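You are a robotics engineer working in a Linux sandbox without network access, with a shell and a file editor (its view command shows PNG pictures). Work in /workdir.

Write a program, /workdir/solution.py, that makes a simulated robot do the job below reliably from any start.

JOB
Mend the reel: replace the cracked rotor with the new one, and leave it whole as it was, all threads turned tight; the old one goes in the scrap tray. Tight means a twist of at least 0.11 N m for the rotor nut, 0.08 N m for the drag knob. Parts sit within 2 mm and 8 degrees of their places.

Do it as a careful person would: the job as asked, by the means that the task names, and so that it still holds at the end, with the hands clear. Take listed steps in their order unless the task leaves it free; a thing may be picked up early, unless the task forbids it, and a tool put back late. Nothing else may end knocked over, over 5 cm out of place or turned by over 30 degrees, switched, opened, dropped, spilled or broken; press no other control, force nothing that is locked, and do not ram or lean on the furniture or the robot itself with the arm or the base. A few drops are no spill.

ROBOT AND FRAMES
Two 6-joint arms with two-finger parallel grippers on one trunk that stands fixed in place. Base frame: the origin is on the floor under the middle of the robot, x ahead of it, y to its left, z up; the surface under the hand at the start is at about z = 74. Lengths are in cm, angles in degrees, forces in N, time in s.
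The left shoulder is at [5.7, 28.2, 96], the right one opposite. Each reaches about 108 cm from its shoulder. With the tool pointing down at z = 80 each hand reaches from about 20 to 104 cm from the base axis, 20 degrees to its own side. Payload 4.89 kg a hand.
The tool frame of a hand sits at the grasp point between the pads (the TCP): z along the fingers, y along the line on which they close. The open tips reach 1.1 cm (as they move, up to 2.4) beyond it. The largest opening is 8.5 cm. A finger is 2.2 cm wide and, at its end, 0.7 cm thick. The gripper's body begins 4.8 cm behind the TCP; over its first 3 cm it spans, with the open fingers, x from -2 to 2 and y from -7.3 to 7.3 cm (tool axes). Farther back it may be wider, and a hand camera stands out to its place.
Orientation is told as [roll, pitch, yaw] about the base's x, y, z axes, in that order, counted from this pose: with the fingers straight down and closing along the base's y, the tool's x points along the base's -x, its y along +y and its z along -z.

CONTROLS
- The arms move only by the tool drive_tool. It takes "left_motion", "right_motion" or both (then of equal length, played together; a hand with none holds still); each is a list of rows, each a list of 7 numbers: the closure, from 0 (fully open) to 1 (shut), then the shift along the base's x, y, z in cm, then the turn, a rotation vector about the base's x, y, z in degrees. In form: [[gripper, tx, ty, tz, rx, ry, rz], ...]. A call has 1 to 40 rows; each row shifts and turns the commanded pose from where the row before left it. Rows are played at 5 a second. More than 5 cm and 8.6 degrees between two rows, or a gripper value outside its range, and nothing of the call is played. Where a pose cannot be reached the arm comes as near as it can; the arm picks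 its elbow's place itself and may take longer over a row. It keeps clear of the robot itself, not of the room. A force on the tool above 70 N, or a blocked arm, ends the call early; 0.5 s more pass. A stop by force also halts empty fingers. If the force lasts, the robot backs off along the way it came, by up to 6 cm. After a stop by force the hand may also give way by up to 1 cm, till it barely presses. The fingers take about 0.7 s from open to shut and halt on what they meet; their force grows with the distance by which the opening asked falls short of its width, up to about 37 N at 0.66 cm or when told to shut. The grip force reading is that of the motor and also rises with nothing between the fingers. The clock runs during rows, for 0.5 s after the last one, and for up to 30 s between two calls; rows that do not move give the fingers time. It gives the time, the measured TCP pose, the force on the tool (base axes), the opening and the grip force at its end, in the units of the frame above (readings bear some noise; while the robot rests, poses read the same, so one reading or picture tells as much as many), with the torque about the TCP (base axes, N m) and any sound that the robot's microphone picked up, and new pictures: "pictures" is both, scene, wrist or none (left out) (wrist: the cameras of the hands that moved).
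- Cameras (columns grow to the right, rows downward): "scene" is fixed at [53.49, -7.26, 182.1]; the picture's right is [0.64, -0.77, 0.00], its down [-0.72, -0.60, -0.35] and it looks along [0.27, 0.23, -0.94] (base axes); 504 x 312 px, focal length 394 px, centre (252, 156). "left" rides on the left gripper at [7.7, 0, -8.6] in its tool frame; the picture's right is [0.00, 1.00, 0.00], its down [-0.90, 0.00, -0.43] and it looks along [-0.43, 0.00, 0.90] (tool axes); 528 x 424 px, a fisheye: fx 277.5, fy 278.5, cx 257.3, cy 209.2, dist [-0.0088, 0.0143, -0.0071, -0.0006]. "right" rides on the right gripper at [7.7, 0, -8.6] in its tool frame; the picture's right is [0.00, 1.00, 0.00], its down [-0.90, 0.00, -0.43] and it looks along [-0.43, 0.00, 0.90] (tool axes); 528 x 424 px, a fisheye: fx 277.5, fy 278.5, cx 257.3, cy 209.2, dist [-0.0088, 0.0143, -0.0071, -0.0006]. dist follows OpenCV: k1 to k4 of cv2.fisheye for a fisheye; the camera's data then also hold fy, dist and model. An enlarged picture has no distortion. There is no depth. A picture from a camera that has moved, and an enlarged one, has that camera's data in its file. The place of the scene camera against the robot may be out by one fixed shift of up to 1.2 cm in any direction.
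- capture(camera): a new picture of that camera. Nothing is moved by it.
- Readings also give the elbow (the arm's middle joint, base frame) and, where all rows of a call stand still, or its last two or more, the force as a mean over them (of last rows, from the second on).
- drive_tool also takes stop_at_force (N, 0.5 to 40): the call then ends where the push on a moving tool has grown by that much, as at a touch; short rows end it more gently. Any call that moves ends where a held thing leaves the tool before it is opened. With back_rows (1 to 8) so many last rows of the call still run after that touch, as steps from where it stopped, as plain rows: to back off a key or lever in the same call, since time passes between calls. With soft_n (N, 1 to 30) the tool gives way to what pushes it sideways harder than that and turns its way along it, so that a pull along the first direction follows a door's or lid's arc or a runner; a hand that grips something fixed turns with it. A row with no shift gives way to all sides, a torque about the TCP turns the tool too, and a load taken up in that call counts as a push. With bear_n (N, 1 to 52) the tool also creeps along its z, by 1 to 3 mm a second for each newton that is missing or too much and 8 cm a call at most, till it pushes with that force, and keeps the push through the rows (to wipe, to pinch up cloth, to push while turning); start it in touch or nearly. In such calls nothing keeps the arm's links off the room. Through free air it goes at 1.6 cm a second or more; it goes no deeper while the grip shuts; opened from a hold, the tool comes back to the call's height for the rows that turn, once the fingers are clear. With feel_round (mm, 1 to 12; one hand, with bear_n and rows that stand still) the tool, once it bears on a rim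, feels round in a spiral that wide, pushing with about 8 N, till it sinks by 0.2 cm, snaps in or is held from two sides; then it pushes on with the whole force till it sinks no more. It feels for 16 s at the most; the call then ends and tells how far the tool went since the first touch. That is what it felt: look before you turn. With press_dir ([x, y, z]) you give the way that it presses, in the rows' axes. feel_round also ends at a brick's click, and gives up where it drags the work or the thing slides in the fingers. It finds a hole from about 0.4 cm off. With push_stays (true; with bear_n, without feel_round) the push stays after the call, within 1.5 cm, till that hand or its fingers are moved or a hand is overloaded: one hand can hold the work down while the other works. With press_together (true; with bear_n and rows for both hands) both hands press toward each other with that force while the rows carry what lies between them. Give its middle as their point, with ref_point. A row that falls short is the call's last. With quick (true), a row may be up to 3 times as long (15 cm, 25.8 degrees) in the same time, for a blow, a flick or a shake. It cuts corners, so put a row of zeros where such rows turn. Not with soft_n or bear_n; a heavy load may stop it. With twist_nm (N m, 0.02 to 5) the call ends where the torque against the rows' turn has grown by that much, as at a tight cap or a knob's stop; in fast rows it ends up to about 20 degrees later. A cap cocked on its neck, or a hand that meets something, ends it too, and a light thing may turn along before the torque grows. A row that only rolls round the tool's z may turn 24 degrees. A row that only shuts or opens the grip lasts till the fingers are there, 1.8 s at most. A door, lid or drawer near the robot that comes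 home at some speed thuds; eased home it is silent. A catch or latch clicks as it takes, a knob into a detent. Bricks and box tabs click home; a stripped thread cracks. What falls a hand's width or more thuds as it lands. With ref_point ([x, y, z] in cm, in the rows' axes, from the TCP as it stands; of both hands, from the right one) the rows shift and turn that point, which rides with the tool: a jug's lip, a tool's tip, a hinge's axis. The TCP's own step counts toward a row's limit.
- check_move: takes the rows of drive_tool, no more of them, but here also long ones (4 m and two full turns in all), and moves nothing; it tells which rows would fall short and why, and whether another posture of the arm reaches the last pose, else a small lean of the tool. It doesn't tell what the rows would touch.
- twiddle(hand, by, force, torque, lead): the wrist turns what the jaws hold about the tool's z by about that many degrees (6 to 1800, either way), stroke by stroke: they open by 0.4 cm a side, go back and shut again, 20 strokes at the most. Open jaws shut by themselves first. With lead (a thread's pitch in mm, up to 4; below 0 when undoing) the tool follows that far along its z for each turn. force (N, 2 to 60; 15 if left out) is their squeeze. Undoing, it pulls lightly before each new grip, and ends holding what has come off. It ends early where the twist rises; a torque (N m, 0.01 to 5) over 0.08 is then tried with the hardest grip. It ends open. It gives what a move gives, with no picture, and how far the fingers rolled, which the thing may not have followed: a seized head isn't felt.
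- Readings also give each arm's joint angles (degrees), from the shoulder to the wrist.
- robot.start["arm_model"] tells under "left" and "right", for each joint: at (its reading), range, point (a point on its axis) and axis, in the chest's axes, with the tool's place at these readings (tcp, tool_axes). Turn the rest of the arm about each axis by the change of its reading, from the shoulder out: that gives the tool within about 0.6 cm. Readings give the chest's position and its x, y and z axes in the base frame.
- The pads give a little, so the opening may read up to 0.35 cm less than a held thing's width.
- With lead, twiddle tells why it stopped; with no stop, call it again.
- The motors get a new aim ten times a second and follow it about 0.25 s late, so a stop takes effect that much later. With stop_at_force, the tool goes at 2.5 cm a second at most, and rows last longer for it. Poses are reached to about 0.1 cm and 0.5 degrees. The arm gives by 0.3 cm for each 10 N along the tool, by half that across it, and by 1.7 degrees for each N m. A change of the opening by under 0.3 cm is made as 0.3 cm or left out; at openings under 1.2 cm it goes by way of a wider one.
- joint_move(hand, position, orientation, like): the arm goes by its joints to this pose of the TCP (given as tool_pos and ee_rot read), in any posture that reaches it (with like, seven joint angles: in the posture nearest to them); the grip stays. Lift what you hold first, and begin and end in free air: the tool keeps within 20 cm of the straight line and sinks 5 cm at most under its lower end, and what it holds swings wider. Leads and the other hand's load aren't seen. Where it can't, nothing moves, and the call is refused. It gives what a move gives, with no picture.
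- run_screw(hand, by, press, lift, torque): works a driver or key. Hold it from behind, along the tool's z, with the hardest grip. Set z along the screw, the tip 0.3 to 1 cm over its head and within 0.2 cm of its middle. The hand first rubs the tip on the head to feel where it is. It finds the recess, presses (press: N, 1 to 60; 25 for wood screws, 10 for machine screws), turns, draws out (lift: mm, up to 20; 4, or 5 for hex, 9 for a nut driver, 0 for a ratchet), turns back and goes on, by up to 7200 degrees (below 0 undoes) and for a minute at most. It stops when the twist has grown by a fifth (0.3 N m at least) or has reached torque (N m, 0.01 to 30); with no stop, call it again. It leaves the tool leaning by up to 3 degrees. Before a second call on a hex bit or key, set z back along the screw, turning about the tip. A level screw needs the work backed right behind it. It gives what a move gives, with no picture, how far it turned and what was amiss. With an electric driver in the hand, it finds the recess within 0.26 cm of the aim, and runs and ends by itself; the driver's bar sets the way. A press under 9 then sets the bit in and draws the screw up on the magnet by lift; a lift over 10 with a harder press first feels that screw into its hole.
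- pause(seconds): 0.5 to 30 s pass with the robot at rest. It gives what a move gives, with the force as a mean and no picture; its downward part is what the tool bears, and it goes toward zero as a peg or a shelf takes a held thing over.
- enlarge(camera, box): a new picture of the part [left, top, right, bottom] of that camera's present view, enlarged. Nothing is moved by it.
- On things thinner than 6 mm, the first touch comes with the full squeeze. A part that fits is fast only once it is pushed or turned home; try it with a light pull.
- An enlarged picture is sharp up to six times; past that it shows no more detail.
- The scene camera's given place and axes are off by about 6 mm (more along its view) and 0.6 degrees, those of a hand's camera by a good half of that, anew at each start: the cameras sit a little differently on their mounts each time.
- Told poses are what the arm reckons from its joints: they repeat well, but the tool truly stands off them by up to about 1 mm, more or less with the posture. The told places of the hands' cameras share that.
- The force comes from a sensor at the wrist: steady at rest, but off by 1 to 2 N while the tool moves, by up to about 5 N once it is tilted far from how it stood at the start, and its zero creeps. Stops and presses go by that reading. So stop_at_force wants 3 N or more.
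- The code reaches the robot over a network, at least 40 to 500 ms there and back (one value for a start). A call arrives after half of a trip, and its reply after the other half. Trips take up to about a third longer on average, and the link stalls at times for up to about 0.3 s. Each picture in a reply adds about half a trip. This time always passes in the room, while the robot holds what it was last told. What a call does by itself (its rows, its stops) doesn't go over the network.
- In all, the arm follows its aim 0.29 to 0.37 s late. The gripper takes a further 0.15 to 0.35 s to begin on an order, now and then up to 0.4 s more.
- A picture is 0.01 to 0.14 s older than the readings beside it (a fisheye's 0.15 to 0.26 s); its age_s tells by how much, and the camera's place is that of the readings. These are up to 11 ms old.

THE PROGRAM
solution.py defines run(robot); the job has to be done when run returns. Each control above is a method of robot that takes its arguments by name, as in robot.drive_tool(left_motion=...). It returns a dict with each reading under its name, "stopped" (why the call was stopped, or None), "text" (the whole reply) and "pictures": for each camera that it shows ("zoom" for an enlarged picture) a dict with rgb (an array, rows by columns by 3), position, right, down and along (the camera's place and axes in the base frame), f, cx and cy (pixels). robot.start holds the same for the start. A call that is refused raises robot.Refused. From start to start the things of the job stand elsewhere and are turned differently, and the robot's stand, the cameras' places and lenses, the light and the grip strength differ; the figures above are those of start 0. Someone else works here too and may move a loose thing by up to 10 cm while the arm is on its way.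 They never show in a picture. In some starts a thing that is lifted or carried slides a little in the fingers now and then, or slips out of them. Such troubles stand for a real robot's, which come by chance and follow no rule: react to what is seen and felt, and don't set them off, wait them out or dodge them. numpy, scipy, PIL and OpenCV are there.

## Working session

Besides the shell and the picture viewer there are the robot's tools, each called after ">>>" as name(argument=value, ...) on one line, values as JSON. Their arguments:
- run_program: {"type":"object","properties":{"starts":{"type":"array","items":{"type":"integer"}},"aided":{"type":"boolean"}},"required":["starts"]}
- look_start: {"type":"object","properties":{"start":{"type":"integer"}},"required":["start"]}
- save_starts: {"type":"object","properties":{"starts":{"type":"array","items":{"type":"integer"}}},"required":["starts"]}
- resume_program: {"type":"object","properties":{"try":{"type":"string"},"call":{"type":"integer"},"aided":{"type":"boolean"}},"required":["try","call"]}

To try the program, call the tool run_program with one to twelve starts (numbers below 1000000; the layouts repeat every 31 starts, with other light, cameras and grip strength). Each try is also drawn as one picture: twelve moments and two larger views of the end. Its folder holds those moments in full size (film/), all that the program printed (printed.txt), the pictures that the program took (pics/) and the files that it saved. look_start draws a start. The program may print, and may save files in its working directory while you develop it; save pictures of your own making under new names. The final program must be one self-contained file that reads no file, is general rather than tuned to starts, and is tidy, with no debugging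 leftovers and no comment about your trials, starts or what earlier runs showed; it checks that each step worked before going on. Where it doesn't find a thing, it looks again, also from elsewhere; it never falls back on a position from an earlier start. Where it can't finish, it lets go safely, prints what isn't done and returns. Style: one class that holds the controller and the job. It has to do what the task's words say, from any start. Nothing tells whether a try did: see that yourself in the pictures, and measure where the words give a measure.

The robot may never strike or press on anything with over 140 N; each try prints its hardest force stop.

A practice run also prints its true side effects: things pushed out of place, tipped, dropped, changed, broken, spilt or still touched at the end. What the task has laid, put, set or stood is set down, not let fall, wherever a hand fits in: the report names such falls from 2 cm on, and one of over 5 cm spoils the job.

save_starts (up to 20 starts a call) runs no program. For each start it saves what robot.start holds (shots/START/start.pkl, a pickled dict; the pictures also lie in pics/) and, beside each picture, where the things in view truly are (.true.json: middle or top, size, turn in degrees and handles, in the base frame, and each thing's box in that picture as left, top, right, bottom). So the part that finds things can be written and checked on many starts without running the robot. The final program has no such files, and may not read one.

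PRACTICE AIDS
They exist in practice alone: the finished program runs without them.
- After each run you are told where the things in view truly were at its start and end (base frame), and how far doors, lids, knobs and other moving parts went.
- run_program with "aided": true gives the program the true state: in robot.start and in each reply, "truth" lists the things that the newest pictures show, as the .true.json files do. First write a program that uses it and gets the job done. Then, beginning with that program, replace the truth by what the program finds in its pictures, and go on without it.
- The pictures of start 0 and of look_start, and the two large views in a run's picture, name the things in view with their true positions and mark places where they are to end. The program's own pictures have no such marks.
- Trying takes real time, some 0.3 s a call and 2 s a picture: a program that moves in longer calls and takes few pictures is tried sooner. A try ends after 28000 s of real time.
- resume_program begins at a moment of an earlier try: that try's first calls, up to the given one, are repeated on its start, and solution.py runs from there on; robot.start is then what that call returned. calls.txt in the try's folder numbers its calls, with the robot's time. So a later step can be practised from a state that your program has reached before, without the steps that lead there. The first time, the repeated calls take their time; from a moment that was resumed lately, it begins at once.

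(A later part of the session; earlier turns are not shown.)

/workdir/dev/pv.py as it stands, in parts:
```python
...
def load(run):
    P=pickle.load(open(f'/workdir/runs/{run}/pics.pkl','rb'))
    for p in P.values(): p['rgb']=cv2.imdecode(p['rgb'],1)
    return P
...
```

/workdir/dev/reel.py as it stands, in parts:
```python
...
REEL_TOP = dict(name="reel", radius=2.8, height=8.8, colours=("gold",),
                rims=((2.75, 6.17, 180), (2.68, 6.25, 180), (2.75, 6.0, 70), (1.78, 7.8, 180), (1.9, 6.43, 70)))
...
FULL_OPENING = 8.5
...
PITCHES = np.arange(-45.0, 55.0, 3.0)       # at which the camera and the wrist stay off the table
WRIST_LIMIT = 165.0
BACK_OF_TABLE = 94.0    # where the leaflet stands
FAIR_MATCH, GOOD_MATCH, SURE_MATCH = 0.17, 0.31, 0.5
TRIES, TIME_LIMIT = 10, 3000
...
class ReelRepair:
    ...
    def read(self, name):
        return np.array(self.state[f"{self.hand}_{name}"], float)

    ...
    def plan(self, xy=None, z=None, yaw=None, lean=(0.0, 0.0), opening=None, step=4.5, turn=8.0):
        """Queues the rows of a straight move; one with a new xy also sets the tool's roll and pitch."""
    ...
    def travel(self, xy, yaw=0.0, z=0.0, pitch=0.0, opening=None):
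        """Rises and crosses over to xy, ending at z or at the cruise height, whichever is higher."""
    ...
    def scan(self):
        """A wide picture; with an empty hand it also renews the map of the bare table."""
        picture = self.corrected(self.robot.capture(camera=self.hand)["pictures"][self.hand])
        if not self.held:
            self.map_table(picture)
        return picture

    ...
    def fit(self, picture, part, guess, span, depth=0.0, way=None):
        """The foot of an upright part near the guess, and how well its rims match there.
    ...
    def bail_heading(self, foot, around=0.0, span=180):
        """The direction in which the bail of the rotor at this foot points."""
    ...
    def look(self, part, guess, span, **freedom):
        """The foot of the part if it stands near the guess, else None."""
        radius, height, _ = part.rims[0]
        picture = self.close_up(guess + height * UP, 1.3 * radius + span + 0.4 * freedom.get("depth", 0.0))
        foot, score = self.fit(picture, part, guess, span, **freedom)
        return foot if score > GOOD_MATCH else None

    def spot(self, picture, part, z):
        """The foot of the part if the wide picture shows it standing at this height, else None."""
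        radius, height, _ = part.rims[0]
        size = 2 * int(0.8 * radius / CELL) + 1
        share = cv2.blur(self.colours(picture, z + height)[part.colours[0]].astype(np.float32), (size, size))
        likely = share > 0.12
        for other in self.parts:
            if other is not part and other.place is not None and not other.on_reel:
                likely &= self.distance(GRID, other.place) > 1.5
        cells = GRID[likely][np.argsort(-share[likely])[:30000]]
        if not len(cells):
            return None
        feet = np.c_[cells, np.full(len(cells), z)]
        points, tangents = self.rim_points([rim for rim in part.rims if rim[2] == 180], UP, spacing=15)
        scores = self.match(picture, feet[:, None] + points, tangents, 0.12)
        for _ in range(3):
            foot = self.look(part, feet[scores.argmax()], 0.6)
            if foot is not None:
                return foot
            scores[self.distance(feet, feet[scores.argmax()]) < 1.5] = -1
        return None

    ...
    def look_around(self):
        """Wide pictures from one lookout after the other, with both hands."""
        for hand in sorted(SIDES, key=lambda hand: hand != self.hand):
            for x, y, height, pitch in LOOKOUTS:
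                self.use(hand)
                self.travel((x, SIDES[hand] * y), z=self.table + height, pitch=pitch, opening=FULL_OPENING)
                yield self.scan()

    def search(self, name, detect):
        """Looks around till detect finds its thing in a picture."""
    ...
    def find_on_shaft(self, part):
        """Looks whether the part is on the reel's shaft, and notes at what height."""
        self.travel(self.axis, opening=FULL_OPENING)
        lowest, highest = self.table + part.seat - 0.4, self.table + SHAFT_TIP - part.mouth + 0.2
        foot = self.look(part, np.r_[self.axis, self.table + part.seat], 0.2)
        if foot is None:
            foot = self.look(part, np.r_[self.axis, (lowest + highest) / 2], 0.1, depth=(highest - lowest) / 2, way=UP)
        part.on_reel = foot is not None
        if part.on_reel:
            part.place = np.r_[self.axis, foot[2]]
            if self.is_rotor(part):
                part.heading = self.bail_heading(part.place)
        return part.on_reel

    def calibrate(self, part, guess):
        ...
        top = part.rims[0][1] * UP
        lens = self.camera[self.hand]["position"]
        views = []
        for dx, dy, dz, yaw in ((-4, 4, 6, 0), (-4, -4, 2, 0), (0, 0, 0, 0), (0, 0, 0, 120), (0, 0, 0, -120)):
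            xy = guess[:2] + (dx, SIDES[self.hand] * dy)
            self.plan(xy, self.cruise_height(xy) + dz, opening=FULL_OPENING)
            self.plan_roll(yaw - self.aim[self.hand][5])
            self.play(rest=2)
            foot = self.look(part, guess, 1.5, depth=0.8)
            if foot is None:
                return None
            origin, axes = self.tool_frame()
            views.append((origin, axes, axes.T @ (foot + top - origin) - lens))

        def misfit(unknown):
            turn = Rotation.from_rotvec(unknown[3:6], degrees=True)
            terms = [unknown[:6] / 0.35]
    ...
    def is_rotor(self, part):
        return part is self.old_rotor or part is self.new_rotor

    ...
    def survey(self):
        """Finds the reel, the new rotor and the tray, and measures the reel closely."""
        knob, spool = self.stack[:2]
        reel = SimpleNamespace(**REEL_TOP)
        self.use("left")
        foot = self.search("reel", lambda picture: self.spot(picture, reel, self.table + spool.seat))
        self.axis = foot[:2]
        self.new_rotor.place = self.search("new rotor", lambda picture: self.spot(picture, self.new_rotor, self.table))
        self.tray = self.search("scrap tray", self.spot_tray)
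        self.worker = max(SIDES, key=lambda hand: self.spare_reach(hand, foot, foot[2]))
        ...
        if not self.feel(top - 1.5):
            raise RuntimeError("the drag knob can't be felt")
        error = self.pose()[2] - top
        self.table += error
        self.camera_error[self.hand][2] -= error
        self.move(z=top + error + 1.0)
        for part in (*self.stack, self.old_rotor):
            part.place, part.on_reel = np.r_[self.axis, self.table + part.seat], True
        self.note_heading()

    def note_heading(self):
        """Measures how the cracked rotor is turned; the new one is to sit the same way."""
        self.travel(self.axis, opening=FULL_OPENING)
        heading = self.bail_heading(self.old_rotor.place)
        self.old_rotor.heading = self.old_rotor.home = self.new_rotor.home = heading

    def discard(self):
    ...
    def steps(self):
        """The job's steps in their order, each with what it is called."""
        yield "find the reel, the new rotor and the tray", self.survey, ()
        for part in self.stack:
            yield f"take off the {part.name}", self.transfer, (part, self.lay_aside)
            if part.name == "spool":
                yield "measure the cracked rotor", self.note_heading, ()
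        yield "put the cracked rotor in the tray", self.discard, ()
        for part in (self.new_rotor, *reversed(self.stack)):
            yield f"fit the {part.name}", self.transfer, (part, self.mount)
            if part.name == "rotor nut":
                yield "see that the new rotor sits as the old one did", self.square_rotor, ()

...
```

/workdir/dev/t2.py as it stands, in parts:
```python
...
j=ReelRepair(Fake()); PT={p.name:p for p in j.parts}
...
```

```bash
cd /workdir && cat dev/t2.py && cat dev/wrap.py && cat dev/lg.sh && cat dev/pv.py && cat dev/mk.sh && cat dev/x7.py && ls runs | tail -30
```

```text
import sys; sys.path.insert(0,'/workdir/dev')
from pv import *; import reel; from reel import *
class Fake:
    def __init__(s,n=0): s.start=pickle.load(open(f'/workdir/shots/{n}/start.pkl','rb'))
j=ReelRepair(Fake()); PT={p.name:p for p in j.parts}
def draw(pic,P,col=(0,255,255),im=None):
    im=(255*(pic['rgb']/255.)**.75).astype(np.uint8) if im is None else im
    for u,v in j.project(pic,P): cv2.circle(im,(int(u*16),int(v*16)),22,col,-1,cv2.LINE_AA,4)
    return im
if __name__=='__main__':
  P=load('011_start1'); ims=[]
  for n,name in ((21,'spool spacer'),(24,'click wheel'),(27,'rotor nut'),(77,'new rotor')):
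    p=PT[name]; g=np.array([82.02,14.96,74.03+p.seat]); pic=P[n]
    f,s=j.fit(pic,p,g,0.12); ray=f-pic['position']; print(n,np.round(f-g,2),s)
    for blur in (.07,.035,.02):
        print('  ',blur,[round(float(j.match(pic,(f+j.rim_points([r],ray)[0])[None],j.rim_points([r],ray)[1],blur)[0]),2) for r in p.rims])
    ims.append(draw(pic,f+j.rim_points(p.rims,ray)[0]))
  sheet(ims,2,size=528)


# ======== dev logging ========
import time as _time, traceback as _tb, pickle as _pk
_LOG=open('log.txt','w',buffering=1)
def _f(v):
    if isinstance(v,SimpleNamespace): return getattr(v,'name','ns')
    if isinstance(v,dict): return 'pic' if 'rgb' in v else '{'+','.join(f'{k}={_f(x)}' for k,x in v.items())+'}'
    if isinstance(v,np.ndarray): return str(np.round(v,2).tolist()) if v.size<12 else 'arr'
    if isinstance(v,(float,np.floating)): return '%.2f'%v
    if isinstance(v,(tuple,list)): return '('+','.join(_f(x) for x in v)+')'
    if isinstance(v,Rotation): return 'tilt%.0f'%np.degrees(np.arccos(v.apply(UP)[2]))
    if callable(v): return getattr(v,'__name__','fn')
    return str(v)
class _Proxy:
    def __init__(s,r): s.r=r; s.start=r.start; s.Refused=r.Refused; s.n=0; s.t=0; s.job=None; s.truth={}; s.depth=0; s.np=0; s.inject=None; s.slip=None; s.slips=0
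    def log(s,x): _LOG.write('%6.1f %s%s\n'%(s.t,' '*s.depth,x))
    def __getattr__(s,name):
        def call(**kw):
            if name=='drive_tool' and s.inject is not None and s.job.held and 'stop_at_force' not in kw:
                key=s.job.hand+'_motion'; rows=np.array(kw[key]); way=np.cumsum(np.linalg.norm(rows[:,1:3],axis=1))
                if way[-1]>8:
                    k=max(int(np.searchsorted(way,s.inject*way[-1]))-2,0); rows[k:,0]=max(0,1-(s.job.hold.width+1.5)/8.5); kw[key]=rows.tolist()
                    s.log(f'INJECT {s.job.held.name} {s.inject:.2f} row {k}/{len(rows)}'); s.inject=None
            if name=='drive_tool' and s.slip is not None and s.job.held and s.job.holds():
                key=s.job.hand+'_motion'; rows=np.array(kw[key]); k=max(int((s.slip-s.t)*5),0)
                if k<len(rows)-3 and not kw.get('twist_nm') and not kw.get('bear_n'):
                    rows[k:,0]=max(0,1-(s.job.hold.width+1.2)/8.5); kw[key]=rows.tolist(); s.slip=None; s.slips+=1
                    s.log(f'INJECT {s.job.held.name} row {k}/{len(rows)}')
            s.n+=1; r=getattr(s.r,name)(**kw); s.t=r.get('t',s.t); j=s.job
            if name=='drive_tool':
                h=j.hand; rows=kw[h+'_motion']; o={k:v for k,v in kw.items() if not k.endswith('_motion')}
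                e=np.array(r[h+'_tool_pos'])-j.aim[h][:3]
                extra=' | '.join(l for l in r['text'].split('\n') if l and not l.startswith(('left_','right_','chest','t:','left joints','right joints')))
                s.log(f"#{s.n} {h[0]} n{len(rows)} {o or ''} p{r[h+'_tool_pos']} e{_f(e)} r{r[h+'_ee_rot']} F{r[h+'_wrist_force']} Mz{r[h+'_moment'][2]} w{r[h+'_width']} g{r[h+'_grip_force']} {extra[:260]}")
            elif name=='check_move': s.log(f"#{s.n} check {r['text'][:150]}")
            else:
                s.np+=1
                if r.get('truth'):
                    for t in r['truth']: s.truth[t['name']]=dict(t,at=s.t)
                s.log(f"#{s.n} {name} {kw.get('box','')} pic{s.np}")
            return r
        return call
def _trace(name,short=False):
    f=getattr(ReelRepair,name)
    def g(self,*a,**k):
        P=self.robot
        if not short: P.log(f'> {name} {_f(a)} {_f(k) if k else ""}'); P.depth+=1
        t0=_time.process_time()
        try: r=f(self,*a,**k)
        finally:
            if not short: P.depth-=1
        x=''
        if name in('fit','bail_heading'):
            nm=getattr(a[1],'name','bore') if name=='fit' else None
            for n in ({'new rotor':['rotor'],'reel':['spool']}.get(nm,[nm]) if nm else ['rotor','cracked rotor']):
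                t=P.truth.get(n)
                if t and t['at']==P.t:
                    c=np.array(t['centre'][:2]); b=np.radians(t['yaw']-90)
                    if 'rotor'==n or n=='cracked rotor': c=c-1.3*np.array([np.cos(b),np.sin(b)])
                    x+=f"  TRUE {n} {_f(c)} z{t['foot_top_z'][0]} hd{(t['yaw']-90)%360} tilt{t['tilt']}"
        if name=='examine':
            t=P.truth.get({'new rotor':'rotor'}.get(a[0].name,a[0].name)); x=t and f"TRUE {t['centre']} tilt{t['tilt']} yaw{t['yaw']} at{t['at']}"
        if name=='take_leaning': x=_f({k:v for k,v in vars(a[1]).items() if k!='balls'})
        if name=='calibrate': x=_f(self.camera_error.get(self.hand))
        if name=='take' and hasattr(self,'hold'): x=_f(vars(self.hold))
        if name=='survey': x=f'table {self.table:.2f} axis {_f(self.axis)} tray {_f(self.tray)} worker {self.worker}'
        P.log(f'< {name} {_f(a) if short else ""} {_f(k) if k and short else ""} -> {_f(r)} {x}'+(' cpu%.1f'%(_time.process_time()-t0) if short else ''))
        return r
    setattr(ReelRepair,name,g)
for _n in 'survey search find find_on_shaft calibrate unscrew screw_on approach take set_down lay_aside scrap in_tray has_slid slide_on mount seated recover transfer withdraw spot stand_up examine shift_fallen take_leaning set_down_leaning back_out'.split():
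    if hasattr(ReelRepair,_n): _trace(_n)
for _n in 'fit bail_heading spot_tray free_spot grasp_yaw suspects fit_lying upside_down reaches stands_out'.split():
    if hasattr(ReelRepair,_n): _trace(_n,True)
_cu,_sc=ReelRepair.close_up,ReelRepair.scan
def _keep(self,p):
    d=dict(p); d['rgb']=cv2.imencode('.jpg',p['rgb'],[1,96])[1]; d['truth']={k:v for k,v in self.robot.truth.items() if v['at']==self.robot.t}; d['pose']=self.pose(); d['held']=self.held and self.held.name
    _PICS[self.robot.np]=d; return p
_PICS={}
ReelRepair.close_up=lambda self,*a:_keep(self,_cu(self,*a))
ReelRepair.scan=lambda self:_keep(self,_sc(self))
def run(robot):
    P=_Proxy(robot); job=ReelRepair(P); P.job=job
    try: MAIN(job)
    except Exception: print(_tb.format_exc()[-1200:]); P.log(_tb.format_exc())
    _pk.dump(_PICS,open('pics.pkl','wb'))
    print('sim time',P.t,'calls',P.n)
def MAIN(job): job.mend()
#!/bin/bash
# lg.sh run t0 t1 [all]
awk -v a=$2 -v b=$3 '$1>=a && $1<=b' /workdir/runs/$1/log.txt | sed -E -e 's/hardest press of[^|]*(\| )?//' -e 's/stops so far[^|]*(\| )?//' | grep -v -E "enlarge|capture|grasp_yaw|sight_held|< fit \(|< reaches|> spot|< spot" | { if [ -z "$4" ]; then grep -E -v "^ *[0-9.]+ +#[0-9]+ ([lr] n.* g[0-9.]+ ?$|check)"; else cat; fi; } | sed -E -e 's/: the force on the tool changed.*/ FORCE/' -e 's/: the held thing left.*/ LEFT/' -e 's/: the torque grew.*/ TWIST/' -e 's/TRUE/T/g' -e "s/\{'stop_at_force': ([0-9.]+)\}/sf\1/" -e 's/ cpu[0-9.]+//' -e 's/, /,/g' -e 's/ +/ /g' -e 's/stopped in row/stop/' -e 's/\((left|right) hand\)//' -e 's/\(pic,/(/' -e 's/ Mz[-0-9.]+//' | cut -c1-${W:-170} | head -${N:-60}
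# pv.py run out cols n1 n2 ...
import sys,pickle,cv2,numpy as np
from PIL import Image
def load(run):
    P=pickle.load(open(f'/workdir/runs/{run}/pics.pkl','rb'))
    for p in P.values(): p['rgb']=cv2.imdecode(p['rgb'],1)
    return P
def sheet(ims,cols,out='/workdir/dev/m.png',size=400):
    ims=[cv2.resize(i,(size,int(size*i.shape[0]/i.shape[1])),interpolation=cv2.INTER_AREA) for i in ims]
    M=np.zeros((size*((len(ims)+cols-1)//cols),size*cols,3),np.uint8)
    for k,i in enumerate(ims): M[k//cols*size:k//cols*size+i.shape[0],k%cols*size:k%cols*size+size]=i
    Image.fromarray(M).save(out)
if __name__=='__main__':
    ims=[]; C={}
    for a in sys.argv[2:]:
        run,ns=a.split(':'); P=C.setdefault(run,load(run))
        for n in ns.split(','):
            im=(255*(P[int(n)]['rgb']/255.)**.75).astype(np.uint8); cv2.putText(im,n,(5,25),0,.9,(0,255,255),2); ims.append(im)
    sheet(ims,int(sys.argv[1]))
#!/bin/bash
# mk.sh clean | mk.sh dev [extra.py]
cd /workdir
if [ "$1" = clean ]; then cp dev/reel.py solution.py; else cat dev/reel.py dev/wrap.py $2 > solution.py; fi
python3 -m py_compile solution.py && echo built
def MAIN(job):
    P=job.robot; rng=np.random.default_rng(int(abs(P.start['left_tool_pos'][0])*1000)+SEED); take=ReelRepair.take; lg=ReelRepair.let_go; so=ReelRepair.screw_on
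    def t(self,part):
        r=take(self,part); P.slip=P.t+rng.uniform(0,7) if r and P.slips<MOST and rng.random()<RATE and P.t<1100 else None
        return r
    def l(self,part): P.slip=None; return lg(self,part)
    def s(self,part): P.slip=None; return so(self,part)
    ReelRepair.take,ReelRepair.let_go,ReelRepair.screw_on=t,l,s
    f=ReelRepair.examine
    def capped(self,*a):
        if P.t>CAP: raise RuntimeError('cap')
        return f(self,*a)
    ReelRepair.examine=capped
    job.mend(); print('injected',P.slips)
SEED,RATE,MOST,CAP=2,0.25,4,1450
018_start71
018_start73
018_start75
018_start76
018_start77
018_start79
019_start100
019_start105
019_start106
019_start107
019_start108
019_start109
019_start110
019_start111
019_start112
019_start93
019_start96
019_start98
020_start125
020_start126
020_start128
020_start129
020_start130
020_start131
020_start132
020_start133
020_start134
020_start135
020_start138
020_start139
```

```bash
cd /workdir && cut -c1-220 runs/020_start126/log.txt | head -120
```

```text
   0.0 > survey () 
   2.5  #1 r n9  p[48.06, -45.95, 109.98] e[0.06, 0.05, -0.02] r[0.1, 0.0, 0.0] F[0.5, -0.9, 0.7] Mz0.0 w8.52 g0.0 
   2.5  > search (reel,<lambda>) 
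   4.5   #2 l n7  p[68.08, 25.1, 109.94] e[0.08, 0.1, -0.06] r[0.0, -14.9, 0.0] F[0.2, -0.8, -0.9] Mz0.05 w8.52 g0.0 
   4.5   #3 capture  pic1
   4.5   > spot (pic,reel,86.10) 
   4.5    #4 enlarge [58, 186, 146, 274] pic2
   4.5    < fit (pic,reel,[82.75, 3.75, 86.1],0.60)  -> ([82.78, 3.87, 86.1],0.34)   TRUE spool [82.0, 5.0] z86.1 hd180.0 tilt0 cpu0.1
   4.5   < spot   -> [82.78, 3.87, 86.1] 
   4.5  < search   -> [82.78, 3.87, 86.1] 
   4.5  > search (new rotor,<lambda>) 
   4.5   #5 capture  pic3
   4.5   > spot (pic,new rotor,74.00) 
   4.5    #6 enlarge [181, 157, 269, 245] pic4
   4.5    < fit (pic,new rotor,[89.5, 19.5, 74.0],0.60)  -> ([89.59, 19.63, 74.0],0.54)   TRUE rotor [88.97, 20.03] z74.0 hd138.0 tilt0 cpu0.1
   4.5   < spot   -> [89.59, 19.63, 74.0] 
   4.5  < search   -> [89.59, 19.63, 74.0] 
   4.5  > search (scrap tray,g) 
   4.5   #7 capture  pic5
   4.5   < spot_tray (pic)  -> [75.5, -18.0, 78.0]  cpu0.2
   4.5  < search   -> [75.5, -18.0, 78.0] 
   7.9  #8 l n9  p[82.81, 3.92, 99.97] e[0.03, 0.05, -0.03] r[0.2, 0.0, -0.2] F[-0.3, -0.4, 0.1] Mz0.0 w8.52 g0.1 
   7.9  #9 enlarge [162, 113, 349, 299] pic6
   7.9  < fit (pic,reel,[82.78, 3.87, 86.1],2.50)  -> ([82.58, 5.0, 86.1],0.27)   TRUE spool [82.0, 5.0] z86.1 hd180.0 tilt0 cpu0.1
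   7.9  #10 enlarge [162, 113, 349, 299] pic7
   7.9  < fit (pic,reel,[82.78, 3.87, 86.1],2.50)  -> ([82.42, 4.71, 86.1],0.29)   TRUE spool [82.0, 5.0] z86.1 hd180.0 tilt0 cpu0.1
   7.9  #11 enlarge [162, 113, 349, 299] pic8
   7.9  < fit (pic,reel,[82.78, 3.87, 86.1],2.50)  -> ([82.46, 4.71, 86.1],0.30)   TRUE spool [82.0, 5.0] z86.1 hd180.0 tilt0 cpu0.1
   7.9 > withdraw () 
   9.4  #12 l n1  p[82.82, 3.88, 100.0] e[0.01, -0.04, 0.03] r[0.2, 0.0, -0.2] F[-0.1, -0.2, -0.2] Mz0.0 w8.52 g0.0 
  13.4  #13 l n17  p[47.98, 46.01, 110.06] e[-0.02, 0.01, 0.06] r[-0.3, -0.1, -0.2] F[-0.1, -0.4, -0.1] Mz0.0 w8.52 g0.0 
  13.4 < withdraw   -> None 
```

```bash
cd /workdir && cat > dev/t23.py <<'E'
from t2 import *
from types import SimpleNamespace
import time
reelp=SimpleNamespace(**REEL_TOP)
P=load('020_start126')
for n,g,span in ((2,[82.75,3.75,86.1],0.6),(6,[82.78,3.87,86.1],2.5),(7,[82.78,3.87,86.1],2.5),(8,[82.78,3.87,86.1],2.5)):
    for d in (0,0.8,1.6,2.4):
        t=time.time(); f,s=j.fit(P[n],reelp,np.array(g),span,depth=d); print(n,d,np.round(f,2),round(s,2),round(time.time()-t,2))
E
cd dev && python3 t23.py; grep -h "< calibrate" ../runs/0{19,20}_*/log.txt | cut -c1-140
```

```text
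2 0 [82.65  3.75 86.1 ] 0.36 0.08
2 0.8 [82.03  4.42 86.78] 0.47 0.09
2 1.6 [82.03  4.42 86.78] 0.47 0.1
2 2.4 [82.03  4.42 86.78] 0.47 0.12
6 0 [82.58  5.   86.1 ] 0.27 0.11
6 0.8 [82.15  4.8  86.94] 0.59 0.45
6 1.6 [82.15  4.8  86.94] 0.59 0.55
  28.7  < calibrate   -> [82.0, -5.01, 86.1] [0.05, 0.12, -0.17, 0.4, -0.07, -0.39]
 387.8    < calibrate   -> [77.75, 13.89, 74.0] [0.18, 0.07, -0.1, 0.12, 0.34, 0.51]
  25.1  < calibrate   -> [82.0, 4.97, 86.1] [0.18, 0.07, -0.1, -0.18, -0.59, -0.34]
 395.5    < calibrate   -> [52.29, -17.97, 74.01] [0.24, 0.48, 0.21, -0.05, 0.03, 0.17]
  21.5  < calibrate   -> [82.06, 14.94, 86.1] [0.1, -0.23, -0.46, -0.52, 0.1, 0.2]
 532.0    < calibrate   -> [49.4, 2.73, 73.99] [-0.06, -0.19, 0.28, 0.07, 0.08, 0.07]
  32.0  < calibrate   -> [82.03, -5.13, 86.1] [-0.09, 0.01, -0.27, 0.17, 0.08, -0.02]
  26.4  < calibrate   -> [82.06, 5.07, 86.1] [-0.0, 0.01, 0.23, -0.14, 0.33, -0.19]
 602.1    < calibrate   -> [48.85, 20.57, 74.04] [0.11, 0.54, -0.27, 0.02, -0.01, -0.06]
  21.1  < calibrate   -> [81.98, 4.94, 86.1] [0.63, -0.05, -0.48, -0.13, 0.04, 0.13]
 341.7    < calibrate   -> [53.52, -13.58, 73.98] [-0.24, -0.12, 0.12, 0.26, 0.06, -0.12]
  22.2  < calibrate   -> [81.99, 4.94, 86.1] [0.23, -0.36, 0.12, -0.1, 0.03, 0.0]
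 348.9    < calibrate   -> [55.69, 23.43, 73.99] [0.09, -0.13, 0.17, -0.12, -0.07, -0.21]
  21.9  < calibrate   -> [82.03, 9.98, 86.1] [0.06, -0.02, -0.22, -0.2, 0.11, 0.61]
 351.3    < calibrate   -> [48.27, 27.83, 74.1] [-0.29, 0.13, 0.1, -0.14, 0.14, 0.02]
  20.6  < calibrate   -> [81.97, 4.88, 86.1] [0.38, -0.09, -0.3, 0.12, -0.12, -0.21]
 453.5    < calibrate   -> [56.49, 25.38, 74.04] [0.52, 0.21, -0.49, -0.12, -0.17, 0.21]
  22.7  < calibrate   -> [81.99, 14.95, 86.1] [0.19, -0.08, -0.22, -0.4, -0.17, 0.06]
 348.6    < calibrate   -> [48.57, 29.92, 74.01] [-0.06, 0.0, 0.26, -0.14, -0.44, 0.22]
  25.8  < calibrate   -> [81.99, -5.0, 86.1] [0.17, 0.37, 0.38, 0.16, 0.05, -0.15]
 367.3    < calibrate   -> [83.84, 26.57, 74.0] [0.02, 0.17, 0.05, -0.1, -0.09, -0.06]
  30.1  < calibrate   -> [82.02, -5.09, 86.1] [0.21, -0.17, -0.07, 0.04, -0.26, -0.18]
 395.1    < calibrate   -> [86.72, 31.66, 74.0] [-0.18, 0.32, 0.02, -0.32, -0.04, 0.09]
  27.0  < calibrate   -> [81.96, 14.88, 86.1] [0.53, -0.37, -0.45, -0.3, -0.0, -0.02]
 385.0    < calibrate   -> [71.09, -0.7, 74.0] [0.46, -0.1, -0.43, 0.12, -0.06, 0.11]
  22.2  < calibrate   -> [82.0, 4.98, 86.1] [-0.09, -0.05, 0.03, 0.31, 0.12, -0.21]
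 421.8    < calibrate   -> [48.37, 20.96, 73.99] [-0.1, 0.26, 0.81, -0.12, 0.43, -0.07]
  25.0  < calibrate   -> [82.03, -4.98, 86.1] [-0.11, -0.14, 0.13, -0.18, 0.18, -0.01]
 365.4    < calibrate   -> [86.69, 31.7, 74.0] [-0.21, 0.04, -0.22, 0.04, -0.14, -0.11]
  20.8  < calibrate   -> [82.03, 5.0, 86.1] [-0.34, 0.18, 0.3, -0.24, -0.03, -0.06]
 662.1    < calibrate   -> [64.49, -15.87, 74.08] [0.11, -0.36, -0.06, 0.02, 0.04, 0.09]
  30.6  < calibrate   -> [82.0, -5.06, 86.1] [0.12, -0.12, -0.31, 0.09, 0.08, 0.23]
  28.5  < calibrate   -> [87.02, 15.05, 86.1] [-0.16, -0.01, -0.67, -0.03, 0.1, 0.12]
 413.7    < calibrate   -> [50.2, -7.11, 74.0] [-0.18, 0.23, 0.11, 0.06, 0.07, -0.03]
  21.9  < calibrate   -> [81.98, 9.91, 86.1] [0.27, 0.09, 0.21, 0.01, -0.18, 0.15]
 430.9    < calibrate   -> [48.35, 27.59, 74.01] [-0.21, -0.23, 0.36, -0.35, 0.06, 0.17]
  20.0  < calibrate   -> [81.97, 4.87, 86.1] [0.12, 0.06, 0.73, 0.22, 0.16, -0.26]
 407.7    < calibrate   -> [54.32, -20.97, 74.11] [0.19, 0.08, -0.47, 0.2, -0.14, -0.05]
  24.4  < calibrate   -> [81.96, 4.93, 86.1] [0.28, -0.33, -0.14, -0.23, -0.36, -0.21]
 454.0    < calibrate   -> [53.98, 21.27, 74.02] [0.36, -0.37, 0.5, 0.29, -0.07, 0.33]
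  29.6  < calibrate   -> [81.94, -4.97, 86.1] [-0.03, 0.07, -0.41, 0.07, -0.26, -0.18]
 361.7    < calibrate   -> [81.44, 16.07, 74.0] [-0.05, 0.03, 0.13, -0.08, 0.08, 0.07]
  22.2  < calibrate   -> [81.99, 5.01, 86.1] [0.23, -0.05, -0.19, -0.11, -0.04, -0.38]
 389.1    < calibrate   -> [50.81, -7.56, 74.0] [-0.17, 0.09, 0.47, -0.41, 0.09, -0.22]Traceback (most recent call last):
  File "/workdir/dev/t23.py", line 8, in <module>
    t=time.time(); f,s=j.fit(P[n],reelp,np.array(g),span,depth=d); print(n,d,np.round(f,2),round(s,2),round(time.time()-t,2))
                       ~~~~~^^^^^^^^^^^^^^^^^^^^^^^^^^^^^^^^^^^^^
  File "/workdir/dev/reel.py", line 475, in fit
    scores = self.match(picture, feet[:, None] + points, tangents, blur)
  File "/workdir/dev/reel.py", line 427, in match
    edges = self.sample(field.astype(np.float32), pixels)
  File "/workdir/dev/reel.py", line 364, in sample
    return cv2.remap(image, pixels.astype(np.float32), None, cv2.INTER_LINEAR, borderValue=outside)
           ~~~~~~~~~^^^^^^^^^^^^^^^^^^^^^^^^^^^^^^^^^^^^^^^^^^^^^^^^^^^^^^^^^^^^^^^^^^^^^^^^^^^^^^^
cv2.error: OpenCV(4.12.0) /io/opencv/modules/imgproc/src/imgwarp.cpp:1713: error: (-215:Assertion failed) dst.cols < SHRT_MAX && dst.rows < SHRT_MAX && src.cols < SHRT_MAX && src.rows < SHRT_MAX in function 'remap'
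```

```bash
cd /workdir && python3 - <<'E'
s=open('dev/reel.py').read()
s=s.replace('''        return foot if score > GOOD_MATCH else None

    def spot(self''','''        return foot if score > GOOD_MATCH else None

    def glance(self, part, guess, span):
        """The same for a part whose height is known, with a camera whose mount may not be measured yet."""
        foot = self.look(part, guess, span, depth=0.0 if self.hand in self.camera_error else MOUNT_ERROR)
        return None if foot is None else np.r_[foot[:2], guess[2]]

    def spot(self''')
s=s.replace("foot = self.look(part, feet[scores.argmax()], 0.6)","foot = self.glance(part, feet[scores.argmax()], 0.6)")
s=s.replace("foot = self.look(part, guess, 1.5, depth=0.8)","foot = self.look(part, guess, 2.0, depth=MOUNT_ERROR)")
s=s.replace('''        self.scan()
        foot = self.look(part, part.place, 1.5)
''','''        self.scan()
        foot = self.glance(part, part.place, 2.0)
''')
s=s.replace('''        for _ in range(3):
            self.travel(foot, z=self.table + 26)
            seen = self.look(reel, foot, 2.5)
''','''        for height, yaw in ((26, 0), (30, 60), (28, -60)):
            self.travel(foot, yaw, self.table + height)
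            seen = self.glance(reel, foot, 2.5)
''')
s=s.replace('''WRIST_LIMIT = 165.0
''','''WRIST_LIMIT = 165.0
MOUNT_ERROR = 1.2       # how far a hand's camera may sit off its told place
''')
open('dev/reel.py','w').write(s)
E
grep -n "glance\|MOUNT_ERROR" dev/reel.py; grep -n "INJECT\|LEFT\|left the tool" runs/020_start131/log.txt | cut -c1-150; tail -5 runs/020_start131/log.txt | cut -c1-150
```

```text
100:MOUNT_ERROR = 1.2       # how far a hand's camera may sit off its told place
569:    def glance(self, part, guess, span):
571:        foot = self.look(part, guess, span, depth=0.0 if self.hand in self.camera_error else MOUNT_ERROR)
590:            foot = self.glance(part, feet[scores.argmax()], 0.6)
742:            foot = self.look(part, guess, 2.0, depth=MOUNT_ERROR)
891:        foot = self.glance(part, part.place, 2.0)
1247:            seen = self.glance(reel, foot, 2.5)
128: 194.4    INJECT spool spacer row 2/16
187: 238.9   INJECT click wheel row 0/12
 522.0     < suspects (pic,click wheel)  -> ((0.41,[62.25, -5.5]),(0.35,[65.5, 48.0]),(0.29,[53.25, -11.5]))  cpu0.9
 522.0 > withdraw () 
 525.2  #231 l n1  p[51.88, 10.01, 104.06] e[0.0, -0.02, 0.0] r[0.0, -0.2, 0.0] F[-0.3, -0.1, 0.2] Mz0.0 w8.53 g0.0 
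 528.6  #232 l n12  p[48.05, 46.03, 109.96] e[0.05, 0.03, -0.07] r[-0.1, 0.2, 0.0] F[0.0, -0.8, 0.7] Mz-0.01 w8.53 g0.0 
 528.6 < withdraw   -> None 
```

```bash
cd /workdir && grep -n "INJECT\|left the tool" runs/020_start138/log.txt runs/020_start130/log.txt | cut -c1-150; tail -5 runs/020_start138/log.txt | cut -c1-150; cat dev/ex.sh; cat dev/tr.py
```

```text
runs/020_start138/log.txt:370: 456.2    INJECT rotor nut row 0/13
runs/020_start138/log.txt:516: 634.3   INJECT click wheel row 7/11
runs/020_start130/log.txt:81: 117.2    INJECT drag knob row 0/16
runs/020_start130/log.txt:130: 154.6   INJECT spool row 3/10
runs/020_start130/log.txt:244: 277.4    INJECT spool spacer row 8/16
runs/020_start130/log.txt:550: 616.4    #272 l n16 {'stop_at_force': 4.0} p[64.56, -15.74, 81.14] e[0.06, 0.01, 2.31] r[-0.1, 0.1, 0.1] F[0.1, 0.0, 0.
 855.1     < free_spot (click wheel,{'right'})  -> [58.5, 4.0]  cpu0.2
 855.1 > withdraw () 
 863.1  #428 r n1  p[70.47, -28.08, 90.26] e[0.0, 0.0, 0.0] r[0.1, -0.3, -119.7] F[0.5, -1.3, 0.1] Mz-0.02 w8.51 g0.1 
 867.3  #429 r n17  p[47.89, -45.95, 110.01] e[-0.11, 0.05, 0.0] r[-0.2, -0.1, 0.0] F[0.9, -1.1, 0.1] Mz-0.04 w8.51 g0.0 
 867.3 < withdraw   -> None 
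#!/bin/bash
# ex.sh run t0 t1 : the gist of recoveries
awk -v a=$2 -v b=$3 '$1>=a && $1<=b' /workdir/runs/$1/log.txt | grep -E "TUMBLED|RESULT|< fit_lying|< examine|< take_leaning|< set_down_leaning|upside_down|Error" | sed -E -e 's/\(\(pic,pic,pic\),[a-z ]+,/(/' -e 's/cpu[0-9.]+//' -e 's/, /,/g' -e 's/ +/ /g' -e 's/,(belt|hang)=[^a-z]*([,}])/\2/g' -e 's/ at[0-9.]+$//' -e 's/TRUE/T/' | cut -c1-${W:-180} | head -${N:-50}
# tr.py run name... : changes of the true pose over the pictures
import sys,pickle,numpy as np
P=pickle.load(open(f'/workdir/runs/{sys.argv[1]}/pics.pkl','rb'))
for name in sys.argv[2:]:
    last=None
    for n,p in P.items():
        t=p['truth'].get(name)
        if t:
            v=np.r_[t['centre'],t['yaw'],t['tilt']]
            if last is None or np.abs(v-last)[:3].max()>0.05 or np.abs(v-last)[3:].max()>0.9:
                print(name,n,'t%.0f'%t['at'],np.round(v,2).tolist()); last=v
```

```bash
cd /workdir && N=70 W=150 dev/lg.sh 020_start131 236 330; python3 dev/tr.py 020_start131 "click wheel"
```

```text
 238.9 < take -> True {offset=[-0.04,-0.02,2.54],width=2.30,hang=2.52,force=0.00,turn=-0.00}
 238.9 > lay_aside (click wheel) 
 238.9 < free_spot (click wheel,{'right'}) -> [59.25,4.25] 
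 238.9 INJECT click wheel row 0/12
 242.5 #95 r n12 p[59.18,4.22,84.47] e[-0.07,-0.03,-0.08] r[0.0,0.1,0.0] F[0.1,0.2,-0.1] w3.48 g0.1 heard: thud
 242.5 > set_down (click wheel,[59.25,4.25],74.03) 
 244.2 < set_down -> False 
 244.2 < lay_aside -> False 
 244.2 > recover (click wheel) 
 247.4 > stand_up (click wheel) 
 247.4 > find (click wheel,None) 
 249.8 < suspects (click wheel) -> ((0.97,[65.25,-5.25]),(0.84,[56.75,-9.25]),(0.58,[58.0,-12.25])) 
 249.8 > examine (click wheel,[54.48,-16.11,74.03]) 
 254.5 < suspects (click wheel) -> ((0.42,[61.75,-5.0]),(0.22,[54.75,-9.75]),(0.17,[52.0,-13.5])) 
 264.6 < fit_lying ((pic,pic),click wheel,[54.48,-16.11]) -> ([53.58,-13.94,75.34],tilt101,0.27) 
 264.6 < stands_out (click wheel,[53.58,-13.94,75.34],tilt101) -> -0.10 
 264.6 < stands_out (click wheel,[53.58,-13.94,75.34],tilt101) -> -0.23 
 264.6 < stands_out (click wheel,[53.58,-13.94,75.34],tilt101) -> 0.17 
 264.6 < examine -> None T [79.4,-5.9,75.2] tilt0 yaw-130.0 at264.6
 264.6 > examine (click wheel,[65.25,-5.25]) 
 271.8 < suspects (click wheel) -> ((1.03,[57.5,-10.25]),(0.78,[58.75,-13.25]),(0.45,[78.5,38.75])) 
 281.9 < fit_lying ((pic,pic),click wheel,[65.25,-5.25]) -> ([66.49,-6.34,75.19],tilt85,0.19) 
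 281.9 < stands_out (click wheel,[66.49,-6.34,75.19],tilt85) -> 0.06 
 281.9 < stands_out (click wheel,[66.49,-6.34,75.19],tilt85) -> 0.16 
 281.9 < stands_out (click wheel,[66.49,-6.34,75.19],tilt85) -> 0.14 
 281.9 < examine -> None T [79.4,-5.9,75.2] tilt0 yaw-130.0 at281.9
 281.9 > examine (click wheel,[56.75,-9.25]) 
 288.8 < suspects (click wheel) -> ((1.02,[44.25,-19.0]),(0.43,[61.75,-4.75]),(0.22,[56.25,-9.75])) 
 299.1 < fit_lying ((pic,pic),click wheel,[56.25,-9.75]) -> ([54.73,-10.36,75.25],tilt95,0.21) 
 299.1 < stands_out (click wheel,[54.73,-10.36,75.25],tilt95) -> 0.47 
 299.1 < stands_out (click wheel,[54.73,-10.36,75.25],tilt95) -> 0.16 
 299.1 < stands_out (click wheel,[54.73,-10.36,75.25],tilt95) -> 0.44 
 299.1 < examine -> None T [79.4,-5.9,75.2] tilt0 yaw-130.0 at299.1
 299.1 > examine (click wheel,[58.0,-12.25]) 
 305.4 < suspects (click wheel) -> ((0.46,[65.25,-5.25]),(0.43,[61.75,-4.75]),(0.20,[53.75,-10.75])) 
 315.4 < fit_lying ((pic,pic),click wheel,[58.0,-12.25]) -> ([57.31,-10.97,75.23],tilt89,0.09) 
 315.4 < stands_out (click wheel,[57.31,-10.97,75.23],tilt89) -> -0.15 
 315.4 < stands_out (click wheel,[57.31,-10.97,75.23],tilt89) -> 0.23 
 315.4 < stands_out (click wheel,[57.31,-10.97,75.23],tilt89) -> 0.12 
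 315.4 < examine -> None T [79.4,-5.9,75.2] tilt0 yaw-130.0 at315.4
 322.8 < suspects (click wheel) -> ((1.40,[58.0,-11.5]),(1.11,[76.25,-13.75]),(0.95,[85.75,-27.0])) 
 322.8 > examine (click wheel,[76.2,12.12,74.03]) 
click wheel 15 t178 [82.0, -5.0, 89.0, -90.0, 0.0]
click wheel 17 t204 [82.0, -5.1, 89.0, -90.0, 2.0]
click wheel 24 t250 [79.4, -5.9, 75.2, -130.0, 0.0]
```

```bash
cd /workdir && python3 dev/tr.py 020_start130 "rotor"; grep -n "< transfer\|> transfer\|bail_heading" runs/020_start130/log.txt | tail -22 | cut -c1-150
```

```text
rotor 1 t5 [72.0, 29.7, 77.1, -29.0, 0.0]
rotor 91 t707 [72.0, 29.8, 77.1, -29.0, 0.0]
rotor 93 t714 [80.7, 5.4, 97.3, -104.0, 0.0]
rotor 94 t728 [80.8, 5.3, 86.3, -104.0, 0.0]
531: 590.9 < transfer   -> None 
532: 590.9 > transfer (cracked rotor,g) 
542: 603.8   < bail_heading ([82.03, 5.0, 83.28],165.50,14)  -> 166.50   TRUE rotor [72.63, 30.84] z74.0 hd241.0 tilt0  TRUE cracked rotor [82.06, 4.9
609: 662.1    < bail_heading ([64.49, -15.87, 74.08])  -> 90.50   TRUE rotor [72.63, 30.84] z74.0 hd241.0 tilt0  TRUE cracked rotor [64.45, -15.9] z74
623: 673.2   < bail_heading ([64.51, -15.9, 74.08],90.50,14)  -> 91.50   TRUE rotor [72.63, 30.84] z74.0 hd241.0 tilt0  TRUE cracked rotor [64.45, -15
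648: 689.0 < transfer   -> None 
649: 689.0 > transfer (new rotor,g) 
658: 696.3    < bail_heading ([72.71, 30.83, 74.0])  -> -119.00   TRUE rotor [72.63, 30.84] z74.0 hd241.0 tilt0  TRUE cracked rotor [85.05, -22.3] z74
672: 706.7   < bail_heading ([72.71, 30.87, 74.0],-119.00,14)  -> -119.00   TRUE rotor [72.63, 30.94] z74.0 hd241.0 tilt0  TRUE cracked rotor [85.05, 
696: 728.2     < bail_heading ([82.03, 5.0, 83.28])  -> 164.50   TRUE rotor [82.06, 4.99] z83.2 hd166.0 tilt0  TRUE cracked rotor [85.05, -22.3] z74.4
700: 728.2 < transfer   -> None 
701: 728.2 > transfer (rotor nut,g) 
777: 839.6 < transfer   -> None 
779: 839.6 < bail_heading ([82.03, 5.0, 83.28])  -> 165.50   TRUE rotor [82.06, 4.99] z83.2 hd166.0 tilt0  TRUE cracked rotor [85.05, -22.3] z74.4 hd9
780: 839.6 > transfer (click wheel,g) 
824: 868.9 < transfer   -> None 
825: 868.9 > transfer (spool spacer,g) 
870: 904.1 < transfer   -> None 
871: 904.1 > transfer (spool,g) 
915: 933.8 < transfer   -> None 
916: 933.8 > transfer (drag knob,g) 
989:1040.4 < transfer   -> None 
```

```bash
cd /workdir && for r in runs/0{19,20}_*; do echo -n "$r: "; grep "< bail_heading" $r/log.txt | head -3 | sed -E 's/.*-> ([-0-9.]+) .*TRUE cracked rotor.*hd([0-9.]+).*/\1(\2)/' | cut -c1-30 | tr '\n' ' '; echo; done
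```

```text
runs/019_start100: 181.00(180.0) 180.00(180.0) 180.00(180.0) 
runs/019_start105: 179.50(180.0) 180.00(180.0) 180.50(180.0) 
runs/019_start106: 179.00(180.0) 178.50(180.0) 179.50(180.0) 
runs/019_start107: 178.50(180.0) 
runs/019_start108: 178.00(180.0) 180.00(180.0) 180.50(180.0) 
runs/019_start109: -181.00(180.0) -180.00(180.0) -180.00(180.0) 
runs/019_start110: -180.00(180.0) 181.00(180.0) 180.00(180.0) 
runs/019_start111: 179.50(180.0) 179.50(180.0) 180.50(180.0) 
runs/019_start112: -179.50(180.0) 180.50(180.0) 180.50(180.0) 
runs/019_start93: 178.50(180.0) 178.50(180.0) 179.50(180.0) 
runs/019_start96: -179.50(180.0) 179.50(180.0) 180.50(180.0) 
runs/019_start98: -180.50(180.0) -181.50(180.0) -180.50(180.0) 
runs/020_start125: 178.50(180.0) -179.00(180.0) -179.50(180.0) 
runs/020_start126: 
runs/020_start128: 178.00(180.0) 178.50(180.0) 179.50(180.0) 
runs/020_start129: 178.50(180.0) -181.50(180.0) -181.00(180.0) 
runs/020_start130: -182.00(180.0) 165.50(166.0) 166.50(166.0) 
runs/020_start131: -181.50(180.0) 179.00(180.0) 
runs/020_start132: 178.50(180.0) 178.00(180.0) 179.50(180.0) 
runs/020_start133: 178.00(180.0) 177.50(180.0) 180.00(180.0) 
runs/020_start134: -180.00(180.0) 178.50(180.0) 178.50(180.0) 
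runs/020_start135: 179.50(180.0) -180.50(180.0) -180.00(180.0) 
runs/020_start138: 181.00(180.0) 181.00(180.0) 180.50(180.0) 
runs/020_start139: 181.00(180.0) 179.50(180.0) 181.00(180.0) 
```

```bash
cd /workdir && W=170 N=40 dev/ex.sh 020_start138 630 870; python3 dev/tr.py 020_start138 "click wheel" "scrap tray" tray; grep "< survey" runs/020_start138/log.txt runs/020_start131/log.txt; grep -n "capture\|enlarge" runs/020_start131/log.txt | sed -n 22,27p;  grep -n "capture\|enlarge" runs/020_start138/log.txt | tail -6
```

```text
 657.0 < fit_lying ([74.5,-35.5]) -> ([74.04,-35.79,75.3],tilt100,0.25) 
 657.0 < examine -> None T [69.8,-28.5,75.2] tilt90 yaw65.0
 676.8 < fit_lying ([78.52,-1.35]) -> ([78.06,-2.99,75.29],tilt97,0.39) 
 676.8 < examine -> None T [69.8,-28.5,75.2] tilt90 yaw65.0
 697.8 < fit_lying ([77.16,-37.71]) -> ([77.13,-36.53,75.16],tilt84,0.27) 
 697.8 < examine -> None T [69.8,-28.5,75.2] tilt90 yaw65.0
 717.8 < fit_lying ([55.17,-8.9]) -> ([53.8,-10.32,75.17],tilt79,0.16) 
 717.8 < examine -> None T [69.8,-28.5,75.2] tilt90 yaw65.0
 753.7 < fit_lying ([52.25,-13.5]) -> ([53.34,-13.89,75.3],tilt100,0.30) 
 753.7 < examine -> None T [69.8,-28.5,75.2] tilt90 yaw65.0
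 779.6 < fit_lying ([78.95,-9.39]) -> ([78.07,-8.49,75.32],tilt98,0.39) 
 779.6 < examine -> None T [69.8,-28.5,75.2] tilt90 yaw65.0
 808.5 < fit_lying ([70.25,8.25]) -> ([70.2,7.53,75.14],tilt81,-0.30) 
 808.5 < examine -> None T [69.8,-28.5,75.2] tilt90 yaw65.0
 823.7 < fit_lying ([62.0,-5.0]) -> ([61.73,-4.47,75.32],tilt101,0.40) 
 823.7 < examine -> None T [69.8,-28.5,75.2] tilt90 yaw65.0
 839.2 < fit_lying ([84.25,-17.75]) -> ([84.59,-18.44,75.2],tilt93,-0.31) 
 839.2 < examine -> None T [69.8,-28.5,75.2] tilt90 yaw65.0
 855.1 < fit_lying ([70.25,-28.0]) -> ([69.28,-28.31,75.18],tilt91,0.34) 
 855.1 < examine -> ([70.14,-28.72,75.16],[154.67,88.57,-28.49]) T [69.8,-28.5,75.2] tilt90 yaw65.0
click wheel 16 t164 [82.0, -5.0, 89.0, -90.0, 0.0]
click wheel 18 t188 [82.0, -5.0, 89.0, -90.0, 2.0]
click wheel 19 t212 [58.6, 4.0, 74.4, -90.0, 0.0]
click wheel 64 t632 [58.6, 3.9, 74.5, -91.0, 0.0]
click wheel 65 t639 [69.8, -28.5, 75.2, 65.0, 90.0]
scrap tray 7 t16 [75.2, -35.7, 75.5, -76.0, 0.0]
runs/020_start138/log.txt:  37.8 < survey   -> None table 74.01 axis [81.94, -4.97] tray [75.75, -37.5, 12.0] worker right
runs/020_start131/log.txt:  41.1 < survey   -> None table 74.03 axis [82.0, -5.06] tray [66.25, -25.75, 30.0] worker right
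153: 218.1      #87 enlarge [215, 128, 303, 216] pic22
177: 227.0   #89 capture  pic23
199: 249.8     #100 capture  pic24
201: 249.8      #101 enlarge [54, 80, 142, 168] pic25
207: 254.5      #103 capture  pic26
210: 257.5      #105 enlarge [215, 128, 303, 216] pic27
747: 835.6      #417 enlarge [212, 103, 300, 191] pic128
749: 839.2      #419 enlarge [212, 102, 300, 190] pic129
757: 846.7      #421 capture  pic130
760: 849.0      #423 enlarge [212, 120, 300, 208] pic131
762: 851.6      #425 enlarge [213, 124, 301, 212] pic132
764: 855.1      #427 enlarge [209, 123, 297, 211] pic133
```

```bash
cd /workdir && python3 - <<'E'
s=open('dev/reel.py').read()
s=s.replace('''        self.note_heading()

    def note_heading(self):
        """Measures how the cracked rotor is turned; the new one is to sit the same way."""
        self.travel(self.axis, opening=FULL_OPENING)
        heading = self.bail_heading(self.old_rotor.place)
        self.old_rotor.heading = self.old_rotor.home = self.new_rotor.home = heading
''','''        self.travel(self.axis, opening=FULL_OPENING)
        self.old_rotor.heading = self.old_rotor.home = self.new_rotor.home = self.bail_heading(self.old_rotor.place)
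''')
s=s.replace('''            if part.name == "spool":
                yield "measure the cracked rotor", self.note_heading, ()
''','')
s=s.replace('''            self.scan()
            self.plan(opening=part.opening)
''','''            self.scan()
            if self.is_rotor(part):
                part.heading = self.bail_heading(part.place)
            self.plan(opening=part.opening)
''')
s=s.replace('''"""Finds the reel, the new rotor and the tray, and measures the reel closely."""''','''"""Finds the reel, the new rotor and the tray, and measures the reel and how its rotor is turned."""''')
open('dev/reel.py','w').write(s)
E
python3 dev/pv.py 3 020_start131:24,26,30 020_start138:130,131,132
```

```text
(no output)
```

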